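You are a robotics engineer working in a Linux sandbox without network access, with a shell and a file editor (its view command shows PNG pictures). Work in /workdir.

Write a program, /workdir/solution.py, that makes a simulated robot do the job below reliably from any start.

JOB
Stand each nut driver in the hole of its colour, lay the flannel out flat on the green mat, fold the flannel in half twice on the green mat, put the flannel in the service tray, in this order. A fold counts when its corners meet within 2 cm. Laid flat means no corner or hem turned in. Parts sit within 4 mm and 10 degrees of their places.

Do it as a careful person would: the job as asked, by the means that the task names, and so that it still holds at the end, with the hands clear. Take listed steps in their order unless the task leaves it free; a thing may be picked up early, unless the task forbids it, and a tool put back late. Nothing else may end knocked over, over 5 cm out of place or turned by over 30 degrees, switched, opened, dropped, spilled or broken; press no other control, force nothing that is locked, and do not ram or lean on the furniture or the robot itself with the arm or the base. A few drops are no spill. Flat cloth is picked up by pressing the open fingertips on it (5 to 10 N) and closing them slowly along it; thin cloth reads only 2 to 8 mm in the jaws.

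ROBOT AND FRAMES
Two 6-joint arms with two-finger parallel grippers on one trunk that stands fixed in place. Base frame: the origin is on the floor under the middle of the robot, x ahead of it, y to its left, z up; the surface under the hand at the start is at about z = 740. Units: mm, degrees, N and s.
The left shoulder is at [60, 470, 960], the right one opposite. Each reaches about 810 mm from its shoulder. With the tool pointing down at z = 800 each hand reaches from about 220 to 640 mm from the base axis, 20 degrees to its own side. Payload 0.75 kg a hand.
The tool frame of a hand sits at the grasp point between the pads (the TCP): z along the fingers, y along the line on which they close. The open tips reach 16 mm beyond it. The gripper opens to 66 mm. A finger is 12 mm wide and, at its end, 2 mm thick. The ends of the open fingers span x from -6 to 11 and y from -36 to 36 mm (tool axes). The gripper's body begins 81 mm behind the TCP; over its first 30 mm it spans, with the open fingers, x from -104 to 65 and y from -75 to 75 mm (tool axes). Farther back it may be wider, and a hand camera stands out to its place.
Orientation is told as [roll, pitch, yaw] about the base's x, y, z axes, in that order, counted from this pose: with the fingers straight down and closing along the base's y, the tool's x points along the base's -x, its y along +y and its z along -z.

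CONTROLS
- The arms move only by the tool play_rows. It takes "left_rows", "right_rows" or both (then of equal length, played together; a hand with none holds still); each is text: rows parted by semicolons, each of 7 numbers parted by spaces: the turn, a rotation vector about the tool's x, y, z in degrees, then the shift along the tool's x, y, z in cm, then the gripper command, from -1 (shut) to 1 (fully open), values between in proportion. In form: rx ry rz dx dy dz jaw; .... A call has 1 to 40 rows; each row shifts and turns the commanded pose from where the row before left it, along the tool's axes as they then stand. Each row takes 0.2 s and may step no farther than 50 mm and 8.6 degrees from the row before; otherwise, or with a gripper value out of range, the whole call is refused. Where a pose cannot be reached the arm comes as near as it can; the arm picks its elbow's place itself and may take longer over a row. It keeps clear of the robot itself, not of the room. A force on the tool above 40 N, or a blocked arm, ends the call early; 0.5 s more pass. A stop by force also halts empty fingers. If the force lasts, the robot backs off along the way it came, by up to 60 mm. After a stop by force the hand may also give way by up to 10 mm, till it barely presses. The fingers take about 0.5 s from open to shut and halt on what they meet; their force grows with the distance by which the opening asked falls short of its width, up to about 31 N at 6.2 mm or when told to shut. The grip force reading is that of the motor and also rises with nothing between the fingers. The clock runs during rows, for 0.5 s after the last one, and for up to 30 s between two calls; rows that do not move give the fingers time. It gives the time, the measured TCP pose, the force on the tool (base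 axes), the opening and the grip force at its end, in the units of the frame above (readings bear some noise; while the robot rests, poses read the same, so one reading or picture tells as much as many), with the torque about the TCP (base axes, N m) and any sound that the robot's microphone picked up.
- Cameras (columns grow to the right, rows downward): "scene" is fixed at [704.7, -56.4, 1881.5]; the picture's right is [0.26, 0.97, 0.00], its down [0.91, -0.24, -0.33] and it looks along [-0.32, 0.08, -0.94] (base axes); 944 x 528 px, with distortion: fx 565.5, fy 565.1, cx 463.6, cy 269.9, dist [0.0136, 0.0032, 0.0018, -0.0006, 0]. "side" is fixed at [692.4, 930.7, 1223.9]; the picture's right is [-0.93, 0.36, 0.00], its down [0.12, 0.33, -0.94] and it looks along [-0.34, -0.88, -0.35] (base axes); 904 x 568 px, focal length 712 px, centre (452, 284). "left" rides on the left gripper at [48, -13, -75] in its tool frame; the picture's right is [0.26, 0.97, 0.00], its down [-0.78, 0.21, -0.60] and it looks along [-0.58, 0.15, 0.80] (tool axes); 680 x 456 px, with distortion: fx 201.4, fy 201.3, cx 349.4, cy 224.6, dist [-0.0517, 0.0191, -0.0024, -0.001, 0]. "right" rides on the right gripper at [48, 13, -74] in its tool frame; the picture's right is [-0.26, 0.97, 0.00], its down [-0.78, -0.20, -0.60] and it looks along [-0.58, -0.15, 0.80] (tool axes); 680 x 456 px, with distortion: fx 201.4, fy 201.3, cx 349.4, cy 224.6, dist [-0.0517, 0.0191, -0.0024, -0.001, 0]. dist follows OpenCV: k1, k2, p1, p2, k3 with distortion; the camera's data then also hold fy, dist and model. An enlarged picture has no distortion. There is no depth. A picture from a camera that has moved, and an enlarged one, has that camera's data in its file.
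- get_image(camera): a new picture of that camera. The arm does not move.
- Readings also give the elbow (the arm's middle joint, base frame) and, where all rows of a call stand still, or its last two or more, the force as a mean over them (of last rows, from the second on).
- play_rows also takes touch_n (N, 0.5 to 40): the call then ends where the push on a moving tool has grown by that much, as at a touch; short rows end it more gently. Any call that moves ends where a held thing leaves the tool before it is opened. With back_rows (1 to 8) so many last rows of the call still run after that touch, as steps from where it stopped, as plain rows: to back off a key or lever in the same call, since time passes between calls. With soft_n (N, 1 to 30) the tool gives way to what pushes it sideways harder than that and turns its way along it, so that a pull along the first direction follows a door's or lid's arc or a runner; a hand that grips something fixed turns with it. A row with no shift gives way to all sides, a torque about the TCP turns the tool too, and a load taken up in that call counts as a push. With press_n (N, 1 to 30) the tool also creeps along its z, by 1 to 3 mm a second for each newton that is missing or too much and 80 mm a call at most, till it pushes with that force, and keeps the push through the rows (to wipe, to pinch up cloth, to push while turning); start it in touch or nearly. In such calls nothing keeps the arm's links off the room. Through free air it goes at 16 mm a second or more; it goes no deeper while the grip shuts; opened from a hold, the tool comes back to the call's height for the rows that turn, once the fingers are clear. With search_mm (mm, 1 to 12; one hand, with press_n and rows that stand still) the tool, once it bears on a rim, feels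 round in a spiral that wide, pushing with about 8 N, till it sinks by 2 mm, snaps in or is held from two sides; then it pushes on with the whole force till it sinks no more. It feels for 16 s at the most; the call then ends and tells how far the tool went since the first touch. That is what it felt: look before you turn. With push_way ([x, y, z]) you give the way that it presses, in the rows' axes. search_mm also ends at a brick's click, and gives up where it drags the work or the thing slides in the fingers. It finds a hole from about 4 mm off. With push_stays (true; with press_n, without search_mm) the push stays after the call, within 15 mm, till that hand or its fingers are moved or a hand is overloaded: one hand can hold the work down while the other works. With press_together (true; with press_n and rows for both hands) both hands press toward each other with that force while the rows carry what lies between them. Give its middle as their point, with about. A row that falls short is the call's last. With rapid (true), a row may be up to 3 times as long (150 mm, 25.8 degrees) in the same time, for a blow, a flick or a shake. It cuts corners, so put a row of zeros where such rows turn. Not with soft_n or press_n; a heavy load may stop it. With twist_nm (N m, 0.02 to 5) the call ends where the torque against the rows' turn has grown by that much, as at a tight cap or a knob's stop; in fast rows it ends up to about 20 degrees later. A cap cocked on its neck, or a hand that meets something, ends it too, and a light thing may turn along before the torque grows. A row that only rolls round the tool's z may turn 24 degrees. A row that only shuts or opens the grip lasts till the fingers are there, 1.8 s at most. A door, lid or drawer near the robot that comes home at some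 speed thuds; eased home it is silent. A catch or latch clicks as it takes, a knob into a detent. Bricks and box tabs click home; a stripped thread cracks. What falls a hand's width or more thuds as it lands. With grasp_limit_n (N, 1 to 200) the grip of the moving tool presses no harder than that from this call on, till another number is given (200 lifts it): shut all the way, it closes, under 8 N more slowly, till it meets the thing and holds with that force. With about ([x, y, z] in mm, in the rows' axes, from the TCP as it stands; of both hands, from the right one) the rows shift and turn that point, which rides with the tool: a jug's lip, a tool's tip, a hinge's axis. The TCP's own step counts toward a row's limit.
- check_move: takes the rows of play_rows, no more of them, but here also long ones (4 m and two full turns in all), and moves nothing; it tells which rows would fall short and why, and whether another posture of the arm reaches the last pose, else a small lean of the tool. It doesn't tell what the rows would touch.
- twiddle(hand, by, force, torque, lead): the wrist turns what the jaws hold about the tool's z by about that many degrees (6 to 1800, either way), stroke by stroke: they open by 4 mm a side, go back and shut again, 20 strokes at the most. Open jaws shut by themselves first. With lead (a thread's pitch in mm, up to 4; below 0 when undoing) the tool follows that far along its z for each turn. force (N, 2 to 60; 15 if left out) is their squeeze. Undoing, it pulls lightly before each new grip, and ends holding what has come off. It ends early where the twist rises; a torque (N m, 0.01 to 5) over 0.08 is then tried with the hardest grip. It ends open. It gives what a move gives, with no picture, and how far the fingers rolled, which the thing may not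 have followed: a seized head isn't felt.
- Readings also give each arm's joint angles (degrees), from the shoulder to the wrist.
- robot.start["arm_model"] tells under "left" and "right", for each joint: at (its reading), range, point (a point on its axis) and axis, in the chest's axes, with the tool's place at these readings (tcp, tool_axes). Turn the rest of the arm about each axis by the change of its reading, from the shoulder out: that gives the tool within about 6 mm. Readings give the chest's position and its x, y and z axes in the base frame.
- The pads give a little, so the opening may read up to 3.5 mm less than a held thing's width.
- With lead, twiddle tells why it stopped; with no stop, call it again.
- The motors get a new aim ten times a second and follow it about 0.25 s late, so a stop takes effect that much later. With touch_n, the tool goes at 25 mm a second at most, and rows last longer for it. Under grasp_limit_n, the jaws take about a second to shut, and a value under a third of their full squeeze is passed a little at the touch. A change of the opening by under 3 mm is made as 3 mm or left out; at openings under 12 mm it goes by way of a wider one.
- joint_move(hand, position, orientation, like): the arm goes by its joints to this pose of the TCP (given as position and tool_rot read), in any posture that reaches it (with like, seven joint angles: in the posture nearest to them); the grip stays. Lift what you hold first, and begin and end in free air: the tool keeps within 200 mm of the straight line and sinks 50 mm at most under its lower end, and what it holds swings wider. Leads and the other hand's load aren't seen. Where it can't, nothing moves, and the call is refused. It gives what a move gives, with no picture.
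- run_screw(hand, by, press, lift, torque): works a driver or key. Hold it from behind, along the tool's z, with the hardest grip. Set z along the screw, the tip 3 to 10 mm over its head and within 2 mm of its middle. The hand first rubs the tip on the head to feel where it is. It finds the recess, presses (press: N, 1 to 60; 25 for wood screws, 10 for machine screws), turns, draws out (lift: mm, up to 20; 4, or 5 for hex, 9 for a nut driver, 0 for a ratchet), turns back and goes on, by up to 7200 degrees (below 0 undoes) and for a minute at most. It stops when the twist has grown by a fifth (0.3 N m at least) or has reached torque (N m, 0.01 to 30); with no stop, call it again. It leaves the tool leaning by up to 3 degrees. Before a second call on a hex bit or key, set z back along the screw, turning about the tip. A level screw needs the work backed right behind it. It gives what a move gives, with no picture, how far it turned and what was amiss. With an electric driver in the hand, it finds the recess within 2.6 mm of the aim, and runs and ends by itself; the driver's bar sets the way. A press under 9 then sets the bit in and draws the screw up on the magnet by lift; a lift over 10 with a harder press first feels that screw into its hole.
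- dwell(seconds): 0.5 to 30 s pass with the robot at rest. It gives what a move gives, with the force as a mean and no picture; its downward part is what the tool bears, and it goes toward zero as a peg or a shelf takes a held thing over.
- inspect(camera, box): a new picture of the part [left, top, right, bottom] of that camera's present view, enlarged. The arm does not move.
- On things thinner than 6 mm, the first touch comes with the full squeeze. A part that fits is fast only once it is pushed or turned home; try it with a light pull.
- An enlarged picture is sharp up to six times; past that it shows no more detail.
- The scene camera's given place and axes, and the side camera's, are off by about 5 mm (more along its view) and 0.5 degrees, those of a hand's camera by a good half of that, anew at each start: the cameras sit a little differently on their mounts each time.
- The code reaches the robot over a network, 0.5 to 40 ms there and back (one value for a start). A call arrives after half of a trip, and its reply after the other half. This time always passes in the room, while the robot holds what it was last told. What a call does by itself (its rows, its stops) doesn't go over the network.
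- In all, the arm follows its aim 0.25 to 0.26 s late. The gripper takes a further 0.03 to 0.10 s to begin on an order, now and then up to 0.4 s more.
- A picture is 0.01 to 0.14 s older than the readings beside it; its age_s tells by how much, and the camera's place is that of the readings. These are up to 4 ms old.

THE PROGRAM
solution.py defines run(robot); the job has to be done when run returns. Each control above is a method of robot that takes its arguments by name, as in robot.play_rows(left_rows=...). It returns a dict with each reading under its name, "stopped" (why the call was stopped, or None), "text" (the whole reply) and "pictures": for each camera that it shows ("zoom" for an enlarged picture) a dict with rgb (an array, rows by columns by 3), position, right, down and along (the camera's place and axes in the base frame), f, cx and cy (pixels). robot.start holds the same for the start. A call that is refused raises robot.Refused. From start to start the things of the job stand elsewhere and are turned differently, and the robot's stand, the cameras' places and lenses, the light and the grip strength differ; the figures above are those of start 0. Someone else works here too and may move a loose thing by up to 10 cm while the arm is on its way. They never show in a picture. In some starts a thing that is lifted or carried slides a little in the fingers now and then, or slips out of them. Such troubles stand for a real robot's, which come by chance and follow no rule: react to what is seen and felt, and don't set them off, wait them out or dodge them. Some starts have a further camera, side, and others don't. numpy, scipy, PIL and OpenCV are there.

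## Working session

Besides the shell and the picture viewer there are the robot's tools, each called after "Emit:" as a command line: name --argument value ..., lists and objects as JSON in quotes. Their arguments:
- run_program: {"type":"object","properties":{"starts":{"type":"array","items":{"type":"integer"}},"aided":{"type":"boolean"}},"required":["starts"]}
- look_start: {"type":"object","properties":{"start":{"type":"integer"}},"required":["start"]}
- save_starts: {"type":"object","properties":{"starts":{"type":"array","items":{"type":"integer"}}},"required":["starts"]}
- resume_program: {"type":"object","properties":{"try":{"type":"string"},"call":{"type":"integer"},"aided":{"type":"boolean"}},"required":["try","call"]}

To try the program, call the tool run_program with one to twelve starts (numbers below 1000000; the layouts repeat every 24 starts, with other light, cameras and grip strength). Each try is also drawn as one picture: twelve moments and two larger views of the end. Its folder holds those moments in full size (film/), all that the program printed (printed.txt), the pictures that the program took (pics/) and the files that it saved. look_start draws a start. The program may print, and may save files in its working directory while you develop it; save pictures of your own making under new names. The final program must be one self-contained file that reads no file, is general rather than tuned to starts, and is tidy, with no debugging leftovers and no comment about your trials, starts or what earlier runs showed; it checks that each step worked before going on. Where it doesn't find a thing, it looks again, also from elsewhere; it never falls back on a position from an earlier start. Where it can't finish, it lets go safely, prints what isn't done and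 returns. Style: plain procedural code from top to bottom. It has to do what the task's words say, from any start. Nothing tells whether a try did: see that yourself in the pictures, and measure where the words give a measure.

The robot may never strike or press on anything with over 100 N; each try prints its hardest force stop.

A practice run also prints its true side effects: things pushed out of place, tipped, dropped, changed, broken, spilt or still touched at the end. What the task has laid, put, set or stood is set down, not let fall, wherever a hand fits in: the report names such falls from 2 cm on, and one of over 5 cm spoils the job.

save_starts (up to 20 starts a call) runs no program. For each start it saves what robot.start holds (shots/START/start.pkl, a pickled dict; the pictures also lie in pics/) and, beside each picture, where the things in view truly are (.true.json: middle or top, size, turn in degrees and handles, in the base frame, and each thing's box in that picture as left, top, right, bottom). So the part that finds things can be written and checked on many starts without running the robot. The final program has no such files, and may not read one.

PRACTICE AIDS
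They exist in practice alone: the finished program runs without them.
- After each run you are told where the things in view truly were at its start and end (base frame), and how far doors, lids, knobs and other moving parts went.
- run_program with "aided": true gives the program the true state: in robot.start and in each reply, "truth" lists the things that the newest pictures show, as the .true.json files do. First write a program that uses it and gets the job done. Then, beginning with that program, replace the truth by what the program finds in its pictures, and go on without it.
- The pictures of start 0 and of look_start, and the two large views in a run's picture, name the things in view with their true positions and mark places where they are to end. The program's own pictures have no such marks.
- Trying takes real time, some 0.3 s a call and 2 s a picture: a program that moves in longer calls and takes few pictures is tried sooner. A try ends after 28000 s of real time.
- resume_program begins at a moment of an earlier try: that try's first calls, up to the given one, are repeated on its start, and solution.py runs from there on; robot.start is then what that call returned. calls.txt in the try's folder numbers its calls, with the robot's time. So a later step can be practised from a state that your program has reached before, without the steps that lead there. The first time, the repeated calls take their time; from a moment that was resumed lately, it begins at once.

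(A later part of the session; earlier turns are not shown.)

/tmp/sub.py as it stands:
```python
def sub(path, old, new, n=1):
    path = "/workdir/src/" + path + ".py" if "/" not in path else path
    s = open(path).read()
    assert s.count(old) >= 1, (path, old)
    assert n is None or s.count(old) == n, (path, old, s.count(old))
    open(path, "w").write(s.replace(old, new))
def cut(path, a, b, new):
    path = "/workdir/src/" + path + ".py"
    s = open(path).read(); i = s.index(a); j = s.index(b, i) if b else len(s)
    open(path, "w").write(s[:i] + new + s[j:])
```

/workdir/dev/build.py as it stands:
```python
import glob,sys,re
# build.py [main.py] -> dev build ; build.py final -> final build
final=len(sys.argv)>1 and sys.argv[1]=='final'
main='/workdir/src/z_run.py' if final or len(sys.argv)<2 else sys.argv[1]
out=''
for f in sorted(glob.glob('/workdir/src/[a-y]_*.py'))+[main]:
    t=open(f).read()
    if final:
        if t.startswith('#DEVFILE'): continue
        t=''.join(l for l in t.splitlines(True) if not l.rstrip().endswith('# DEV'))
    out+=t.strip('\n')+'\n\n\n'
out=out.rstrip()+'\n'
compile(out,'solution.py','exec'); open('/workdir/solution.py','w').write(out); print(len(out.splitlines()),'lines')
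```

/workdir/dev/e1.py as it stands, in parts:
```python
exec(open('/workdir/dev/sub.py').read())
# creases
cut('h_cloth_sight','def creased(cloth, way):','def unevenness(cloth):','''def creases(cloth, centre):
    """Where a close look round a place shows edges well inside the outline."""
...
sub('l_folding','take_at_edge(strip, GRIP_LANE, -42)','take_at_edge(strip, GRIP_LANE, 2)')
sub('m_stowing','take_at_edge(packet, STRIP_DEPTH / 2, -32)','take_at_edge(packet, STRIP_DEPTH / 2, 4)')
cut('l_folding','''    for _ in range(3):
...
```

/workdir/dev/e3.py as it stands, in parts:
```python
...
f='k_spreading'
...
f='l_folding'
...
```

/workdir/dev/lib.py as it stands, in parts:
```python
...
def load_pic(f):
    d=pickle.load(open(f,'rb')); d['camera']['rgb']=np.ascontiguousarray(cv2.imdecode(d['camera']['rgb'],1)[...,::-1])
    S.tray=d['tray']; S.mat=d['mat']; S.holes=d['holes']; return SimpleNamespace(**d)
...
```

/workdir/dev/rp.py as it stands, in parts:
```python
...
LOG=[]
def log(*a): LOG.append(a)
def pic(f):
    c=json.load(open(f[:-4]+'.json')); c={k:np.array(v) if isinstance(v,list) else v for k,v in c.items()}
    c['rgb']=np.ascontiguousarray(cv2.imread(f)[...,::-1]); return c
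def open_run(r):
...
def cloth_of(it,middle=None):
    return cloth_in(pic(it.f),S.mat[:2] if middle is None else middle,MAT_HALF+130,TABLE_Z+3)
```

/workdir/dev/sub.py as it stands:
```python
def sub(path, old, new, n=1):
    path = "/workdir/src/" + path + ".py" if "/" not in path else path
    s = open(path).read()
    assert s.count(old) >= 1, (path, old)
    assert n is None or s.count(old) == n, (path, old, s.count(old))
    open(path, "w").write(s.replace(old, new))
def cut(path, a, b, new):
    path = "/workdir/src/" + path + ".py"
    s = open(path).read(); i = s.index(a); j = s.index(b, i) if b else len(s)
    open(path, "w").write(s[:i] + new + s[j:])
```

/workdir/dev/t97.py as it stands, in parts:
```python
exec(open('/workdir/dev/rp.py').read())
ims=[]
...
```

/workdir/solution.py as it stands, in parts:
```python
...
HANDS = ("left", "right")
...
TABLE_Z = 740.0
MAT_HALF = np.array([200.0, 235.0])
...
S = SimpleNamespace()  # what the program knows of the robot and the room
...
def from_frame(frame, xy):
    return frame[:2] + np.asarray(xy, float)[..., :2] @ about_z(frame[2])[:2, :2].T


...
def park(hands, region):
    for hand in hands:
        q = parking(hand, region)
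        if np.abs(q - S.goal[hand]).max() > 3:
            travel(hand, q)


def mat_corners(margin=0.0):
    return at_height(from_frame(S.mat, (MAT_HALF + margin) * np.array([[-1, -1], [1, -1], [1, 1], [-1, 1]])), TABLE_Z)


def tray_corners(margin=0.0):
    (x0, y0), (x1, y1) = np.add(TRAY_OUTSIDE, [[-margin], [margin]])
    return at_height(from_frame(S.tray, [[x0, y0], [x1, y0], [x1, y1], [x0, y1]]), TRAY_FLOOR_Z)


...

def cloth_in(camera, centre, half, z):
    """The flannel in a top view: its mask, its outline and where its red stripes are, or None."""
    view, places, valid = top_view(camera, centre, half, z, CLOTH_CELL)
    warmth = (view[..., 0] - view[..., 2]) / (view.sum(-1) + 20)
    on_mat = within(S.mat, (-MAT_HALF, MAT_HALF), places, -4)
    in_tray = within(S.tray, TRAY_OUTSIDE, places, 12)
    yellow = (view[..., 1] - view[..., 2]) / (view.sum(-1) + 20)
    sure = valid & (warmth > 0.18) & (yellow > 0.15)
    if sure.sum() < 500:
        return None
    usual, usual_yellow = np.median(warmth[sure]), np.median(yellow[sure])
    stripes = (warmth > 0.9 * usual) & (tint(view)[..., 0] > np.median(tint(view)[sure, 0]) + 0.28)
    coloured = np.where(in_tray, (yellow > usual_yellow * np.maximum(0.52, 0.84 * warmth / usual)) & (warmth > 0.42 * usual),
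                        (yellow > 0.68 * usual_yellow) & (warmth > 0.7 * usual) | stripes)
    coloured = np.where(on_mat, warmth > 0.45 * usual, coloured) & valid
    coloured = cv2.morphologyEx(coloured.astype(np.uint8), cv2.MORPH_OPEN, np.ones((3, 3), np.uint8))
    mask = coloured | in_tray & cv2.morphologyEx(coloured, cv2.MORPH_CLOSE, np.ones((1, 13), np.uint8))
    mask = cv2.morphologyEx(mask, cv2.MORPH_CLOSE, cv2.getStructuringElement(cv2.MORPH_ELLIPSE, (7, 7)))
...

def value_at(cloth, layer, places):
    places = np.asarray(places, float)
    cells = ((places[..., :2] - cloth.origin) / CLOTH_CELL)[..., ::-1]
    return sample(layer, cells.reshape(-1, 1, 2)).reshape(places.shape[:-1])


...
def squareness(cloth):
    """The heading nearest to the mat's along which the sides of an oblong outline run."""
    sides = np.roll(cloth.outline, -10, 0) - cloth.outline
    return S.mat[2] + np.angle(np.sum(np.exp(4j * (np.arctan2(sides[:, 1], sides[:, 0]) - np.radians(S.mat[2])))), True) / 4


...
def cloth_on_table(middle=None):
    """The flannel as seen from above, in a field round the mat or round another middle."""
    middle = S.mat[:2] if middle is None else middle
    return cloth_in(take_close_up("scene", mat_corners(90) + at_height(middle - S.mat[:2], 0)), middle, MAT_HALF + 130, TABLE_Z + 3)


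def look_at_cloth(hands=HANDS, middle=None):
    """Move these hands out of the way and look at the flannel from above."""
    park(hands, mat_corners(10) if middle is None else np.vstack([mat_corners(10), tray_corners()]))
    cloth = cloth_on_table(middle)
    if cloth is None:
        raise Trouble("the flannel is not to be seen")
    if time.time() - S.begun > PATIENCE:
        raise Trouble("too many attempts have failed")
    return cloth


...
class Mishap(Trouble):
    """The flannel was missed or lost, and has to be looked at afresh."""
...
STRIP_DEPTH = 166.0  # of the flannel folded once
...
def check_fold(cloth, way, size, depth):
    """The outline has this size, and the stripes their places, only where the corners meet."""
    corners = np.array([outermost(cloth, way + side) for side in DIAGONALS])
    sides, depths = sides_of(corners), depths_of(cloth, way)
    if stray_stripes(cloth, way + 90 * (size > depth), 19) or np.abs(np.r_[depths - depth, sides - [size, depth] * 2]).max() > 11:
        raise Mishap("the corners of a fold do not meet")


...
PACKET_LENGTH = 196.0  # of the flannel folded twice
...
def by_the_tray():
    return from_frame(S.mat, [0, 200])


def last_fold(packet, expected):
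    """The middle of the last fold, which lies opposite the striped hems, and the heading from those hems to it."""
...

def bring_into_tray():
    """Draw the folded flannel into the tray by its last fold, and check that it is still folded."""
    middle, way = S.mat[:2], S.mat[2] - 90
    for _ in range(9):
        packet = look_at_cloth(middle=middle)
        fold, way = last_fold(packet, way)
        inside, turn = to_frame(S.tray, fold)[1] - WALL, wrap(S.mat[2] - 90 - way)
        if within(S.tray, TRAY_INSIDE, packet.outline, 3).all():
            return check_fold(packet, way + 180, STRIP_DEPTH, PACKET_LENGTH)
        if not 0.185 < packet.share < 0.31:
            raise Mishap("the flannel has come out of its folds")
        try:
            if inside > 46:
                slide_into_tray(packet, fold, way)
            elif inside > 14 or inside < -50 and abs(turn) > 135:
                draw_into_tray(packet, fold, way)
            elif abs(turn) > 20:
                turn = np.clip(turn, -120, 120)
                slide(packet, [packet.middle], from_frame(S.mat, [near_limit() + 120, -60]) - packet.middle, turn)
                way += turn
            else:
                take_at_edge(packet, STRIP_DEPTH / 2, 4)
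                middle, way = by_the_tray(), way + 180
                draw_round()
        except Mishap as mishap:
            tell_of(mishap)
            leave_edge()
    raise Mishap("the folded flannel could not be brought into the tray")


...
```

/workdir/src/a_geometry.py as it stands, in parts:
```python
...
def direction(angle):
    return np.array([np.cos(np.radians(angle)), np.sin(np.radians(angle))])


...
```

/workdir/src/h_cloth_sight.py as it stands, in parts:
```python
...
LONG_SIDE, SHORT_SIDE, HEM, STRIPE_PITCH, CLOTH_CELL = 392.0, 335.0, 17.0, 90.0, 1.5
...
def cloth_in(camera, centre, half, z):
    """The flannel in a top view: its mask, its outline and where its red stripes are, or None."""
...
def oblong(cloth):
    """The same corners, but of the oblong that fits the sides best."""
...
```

View /workdir/dev/v.jpg

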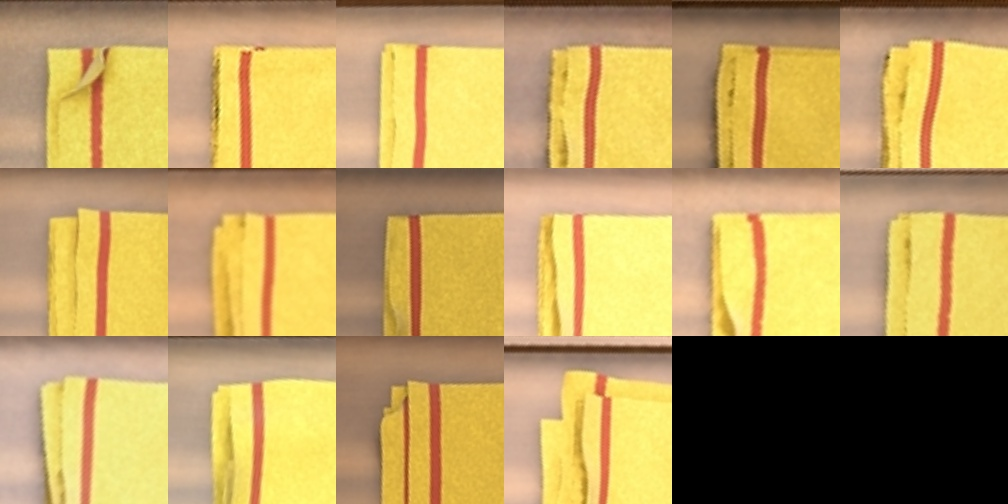

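```bash
cd /workdir; python3 - <<'E'
exec(open('/workdir/dev/sub.py').read())
sub('h_cloth_sight','''    sure = valid & (warmth > 0.18) & (yellow > 0.15)
    if sure.sum() < 500:
''','''    for paleness in (1.0, 0.85, 0.7):  # bright light washes the colour out
        sure = valid & (warmth > 0.18 * paleness) & (yellow > 0.15 * paleness)
        if sure.sum() > 3000:
            break
    if sure.sum() < 500:
''')
sub('h_cloth_sight','''def look_at_cloth(hands=HANDS, middle=None):
    """Move these hands out of the way and look at the flannel from above."""
    park(hands, mat_corners(10) if middle is None else np.vstack([mat_corners(10), tray_corners()]))
    cloth = cloth_on_table(middle)
''','''def look_at_cloth(middle=None):
    """Move the hands out of the way and look at the flannel from above; failing that, look for it all over the table."""
    mat_and_tray = np.vstack([mat_corners(10), tray_corners()])
    park(HANDS, mat_corners(10) if middle is None else mat_and_tray)
    cloth = cloth_on_table(middle)
    if cloth is None:
        park(HANDS, mat_and_tray)
        cloth = cloth_on_table(by_the_tray()) or cloth_on_table()
''')
E
grep -ho "look_at_cloth([^)]*)" src/*.py | sort | uniq -c
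cat > dev/t98.py <<'E'
exec(open('/workdir/dev/rp.py').read())
new=cloth_in; ns=dict(globals()); s=open('/workdir/dev/final_109.py').read(); exec(s[s.index('def cloth_in'):s.index('def value_at')],ns); old=ns['cloth_in']
mid=lambda: from_frame(S.mat,[0,200]); t0=time.time(); same=diff=0
for r in ['109_217','109_213','109_222','107_208','107_200','109_230','109_223']:
    items=[i for i in open_run(r) if i.kind=='scenez']; f0=np.median([i.focal for i in items[-20:]])
    for it in [i for i in items[-40:] if i.focal<1.5*f0][::-3]:
        cam=pic(it.f); m=mid() if it.n>=items[-3].n else S.mat[:2]; a,b=(f(cam,m,MAT_HALF+130,TABLE_Z+3) for f in (old,new)); sa,sb=(c and round(float(c.share),3) for c in (a,b))
        if sa==sb: same+=1
        else:
            diff+=1; print(r,it.n,sa,sb)
            if it is items[-1]:
                LOG.clear()
                try: check_fold(b,squareness(b)-90,STRIP_DEPTH,PACKET_LENGTH); print('  accepted',LOG[1:])
                except Mishap: print('  rejected',LOG[1:])
    if time.time()-t0>50: break
print('same',same,'different',diff)
E
python3 dev/build.py; timeout 90 python3 dev/t98.py; timeout 40 python3 dev/t61.py 0 14 2>&1 | grep -aE "layout|short|TROUBLE|no slide|Error|rows"; python3 dev/build.py final; diff dev/final_109.py solution.py
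```

```text
     13 look_at_cloth()
      1 look_at_cloth(middle=None)
      1 look_at_cloth(middle=by_the_tray()
      1 look_at_cloth(middle=middle)
2825 lines
109_217 769 None 0.255
  accepted [('FOLDED?', array([163.9, 195.8, 166.4, 194.7]), array([197.1, 199. ]), array([198.3, 167.6]), 'share 0.255'), ('STRAY', [80, 22, 0, 0, 0])]
109_217 723 0.26 0.261
same 77 different 2
layout 0
   rows s 253.0
layout 14
   rows s 256.1
2653 lines
38c38
< PATIENCE = 4750.0  # seconds of real time after which the program gives up
---
> PATIENCE = 24000.0  # seconds of real time after which the program gives up
1354c1354,1357
<     sure = valid & (warmth > 0.18) & (yellow > 0.15)
---
>     for paleness in (1.0, 0.85, 0.7):  # bright light washes the colour out
>         sure = valid & (warmth > 0.18 * paleness) & (yellow > 0.15 * paleness)
>         if sure.sum() > 3000:
>             break
1521,1523c1524,1527
< def look_at_cloth(hands=HANDS, middle=None):
<     """Move these hands out of the way and look at the flannel from above."""
<     park(hands, mat_corners(10) if middle is None else np.vstack([mat_corners(10), tray_corners()]))
---
> def look_at_cloth(middle=None):
>     """Move the hands out of the way and look at the flannel from above; failing that, look for it all over the table."""
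>     mat_and_tray = np.vstack([mat_corners(10), tray_corners()])
>     park(HANDS, mat_corners(10) if middle is None else mat_and_tray)
1525a1530,1532
>         park(HANDS, mat_and_tray)
>         cloth = cloth_on_table(by_the_tray()) or cloth_on_table()
>     if cloth is None:
1527c1534
<     if time.time() - S.begun > PATIENCE or S.last["t"] > 2100:
---
>     if time.time() - S.begun > PATIENCE:
```

```bash
cd /workdir; cat > dev/t99.py <<'E'
exec(open('/workdir/dev/rp.py').read())
def curl(packet, way):
    places = packet.origin + CLOTH_CELL * np.argwhere(packet.stripes * packet.depth > 1)
    corner = max(oblong(packet), key=lambda corner: corner @ direction(way + 135))
    from_hem, from_side = ((places - corner) @ direction(np.array([way, way - 90])).T).T
    beside = from_hem[(from_hem < 65) & (from_side > 25) & (from_side < 50)]
    at_corner = from_hem[(from_hem < 65) & (from_side < 25)]
    spread = np.ptp(np.percentile(at_corner, [5, 95])) if len(at_corner) else -1
    return len(at_corner), len(beside), round(float(spread),1), [int(np.sum(np.abs(at_corner - np.median(beside)) > t)) for t in (6, 8, 10)]
T={'109_212':46,'109_217':31,'109_222':25,'107_202':48,'107_205':23,'107_210':33,'109_213':9,'109_215':11,'109_216':12,'109_218':17,'109_219':18,'109_221':19.6,'109_223':7,'107_200':'ok','107_204':'ok','107_207':'ok','107_208':'ok'}
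for r,g in T.items():
    it=[i for i in open_run(r) if i.kind=='scenez'][-1]; c=cloth_of(it,from_frame(S.mat,[0,200])); print(r,g,curl(c,squareness(c)+90),flush=True)
for f in sorted(glob.glob('/workdir/runs/10[56]_start*/log.txt')):
    L=open(f,errors='ignore').read().split('\n'); d=os.path.dirname(f); gap=''
    for i,l in enumerate(L):
        if l.startswith('cloth share'): last=[x for x in L[i-3:i] if 'pic c' in x][-1].split()[-1]
        if l.startswith('GAPS'): gap=l
        if l.startswith('FOLDED?') and 'look' in gap:
            p=load_pic(d+'/'+last+'.pkl'); c=cloth_in(p.camera,from_frame(S.mat,[0,200]),MAT_HALF+130,TABLE_Z+3); print(d[-12:],gap.split('3d')[1].split()[0],curl(c,squareness(c)+90))
E
timeout 60 python3 dev/t99.py
```

```text
109_212 46 (49, 74, 10.7, [15, 1, 0])
109_217 31 (33, 63, 4.6, [0, 0, 0])
109_222 25 (59, 68, 4.9, [0, 0, 0])
107_202 48 (64, 68, 4.5, [0, 0, 0])
107_205 23 (79, 92, 19.6, [15, 15, 15])
107_210 33 (71, 59, 8.4, [6, 0, 0])
109_213 9 (65, 68, 4.8, [0, 0, 0])
109_215 11 (60, 69, 4.8, [0, 0, 0])
109_216 12 (66, 64, 5.7, [0, 0, 0])
109_218 17 (83, 68, 6.5, [6, 0, 0])
109_219 18 (72, 67, 4.5, [0, 0, 0])
109_221 19.6 (48, 59, 3.1, [0, 0, 0])
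109_223 7 (63, 64, 4.6, [0, 0, 0])
107_200 ok (64, 59, 4.7, [0, 0, 0])
107_204 ok (70, 68, 6.1, [3, 0, 0])
107_207 ok (69, 66, 5.8, [0, 0, 0])
107_208 ok (72, 67, 6.1, [2, 0, 0])
105_start109 36 (128, 143, 33.9, [89, 73, 73])
106_start120 10 (51, 51, 4.5, [0, 0, 0])
106_start121 17 (70, 66, 6.0, [0, 0, 0])
106_start123 9 (53, 42, 4.5, [0, 0, 0])
106_start125 12 (56, 59, 6.1, [0, 0, 0])
106_start128 15 (49, 51, 3.3, [0, 0, 0])
106_start141 16 (70, 66, 5.9, [0, 0, 0])
```

```bash
cd /workdir; python3 - <<'E'
exec(open('/workdir/dev/sub.py').read())
sub('m_stowing','''def bring_into_tray():
''','''def check_packet(packet, way):
    """Check the folds, and that one whole stripe runs to the open corners, as it does unless they curl or lie apart."""
    check_fold(packet, way + 180, STRIP_DEPTH, PACKET_LENGTH)
    places = packet.origin + CLOTH_CELL * np.argwhere(packet.stripes * packet.depth > 1)
    corner = max(oblong(packet), key=lambda corner: corner @ direction(way + 135))
    from_hem, from_side = direction(np.array([way, way - 90])) @ (places - corner).T
    stripe = from_hem[(from_hem < 65) & (from_side < 25)]
    if len(stripe) < 38 or np.ptp(np.percentile(stripe, [5, 95])) > 8:
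        raise Mishap("the corners do not lie on each other in the tray")


def bring_into_tray():
''')
sub('m_stowing','return check_fold(packet, way + 180, STRIP_DEPTH, PACKET_LENGTH)','return check_packet(packet, way)')
E
python3 dev/build.py final; cat > dev/t100.py <<'E'
exec(open('/workdir/dev/rp.py').read())
import importlib.util
spec=importlib.util.spec_from_file_location('sol','/workdir/solution.py'); sol=importlib.util.module_from_spec(spec); spec.loader.exec_module(sol)
T={'109_212':46,'109_217':31,'109_222':25,'107_202':48,'107_205':23,'107_210':33,'109_213':9,'109_215':11,'109_216':12,'109_218':17,'109_219':18,'109_221':19.6,'109_223':7,'107_200':'ok','107_204':'ok','107_207':'ok','107_208':'ok'}
for r,g in T.items():
    it=[i for i in open_run(r) if i.kind=='scenez'][-1]; cam=pic(it.f)
    sol.S.mat,sol.S.tray,sol.S.begun=S.mat,S.tray,time.time(); sol.park=lambda *a:None; sol.take_close_up=lambda *a:cam; sol.camera_at=lambda *a:cam
    p=sol.look_at_cloth(middle=sol.by_the_tray()); fold,way=sol.last_fold(p,S.mat[2]+90)
    try: sol.check_packet(p,way); v='accepted'
    except sol.Mishap as m: v='REJECTED: %s'%m
    print(r,g,round(way),v,flush=True)
E
timeout 60 python3 dev/t100.py; python3 - <<'E'
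import ast,builtins
src=open('/workdir/solution.py').read(); t=ast.parse(src); defs=set(dir(builtins))
for n in ast.walk(t):
    if isinstance(n,(ast.FunctionDef,ast.ClassDef)): defs.add(n.name)
    elif isinstance(n,ast.Name) and isinstance(n.ctx,ast.Store): defs.add(n.id)
    elif isinstance(n,ast.arg): defs.add(n.arg)
    elif isinstance(n,ast.alias): defs.add((n.asname or n.name).split('.')[0])
    elif isinstance(n,ast.ExceptHandler) and n.name: defs.add(n.name)
loads={n.id for n in ast.walk(t) if isinstance(n,ast.Name) and isinstance(n.ctx,ast.Load)}
print('undefined',loads-defs,'unused',defs-loads-set(dir(builtins)))
E
grep -nE "DEV|truth|pickle|open\(|[^.]log\(" solution.py | head -5; grep -n "^PATIENCE" solution.py; tail -22 solution.py
```

```text
2664 lines
109_212 46 89 REJECTED: the corners do not lie on each other in the tray
109_217 31 90 REJECTED: the corners do not lie on each other in the tray
109_222 25 88 accepted
107_202 48 90 accepted
107_205 23 90 REJECTED: the corners do not lie on each other in the tray
107_210 33 87 REJECTED: the corners of a fold do not meet
109_213 9 89 accepted
109_215 11 89 accepted
109_216 12 89 accepted
109_218 17 88 accepted
109_219 18 90 accepted
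109_221 19.6 90 accepted
109_223 7 90 accepted
107_200 ok 89 accepted
107_204 ok 90 accepted
107_207 ok 89 REJECTED: the corners of a fold do not meet
107_208 ok 90 accepted
undefined set() unused {'_'}
38:PATIENCE = 24000.0  # seconds of real time after which the program gives up
def clear_away():
    """Put down what is still held, and take the hands out of the way."""
    if min(S.opening.values()) == 0:
        put_down()
    park(HANDS, square_round(np.array([480.0, 0.0]), 300, TABLE_Z))


def run(robot):
    begin(robot)
    steps = [("finding the mat and the holes", survey), ("standing the nut drivers", stand_drivers),
             ("laying the flannel flat and folding it", fold_flannel), ("putting the flannel in the tray", stow_flannel)]
    try:
        while steps:
            steps[0][1]()
            steps.pop(0)
        print("Done.")
    except (Trouble, robot.Refused) as trouble:
        print("Not done: %s (%s)." % ("; ".join(name for name, _ in steps), trouble))
        try:
            clear_away()
        except (Trouble, robot.Refused) as trouble:
            print("The hands could not be taken out of the way (%s)." % trouble)
```

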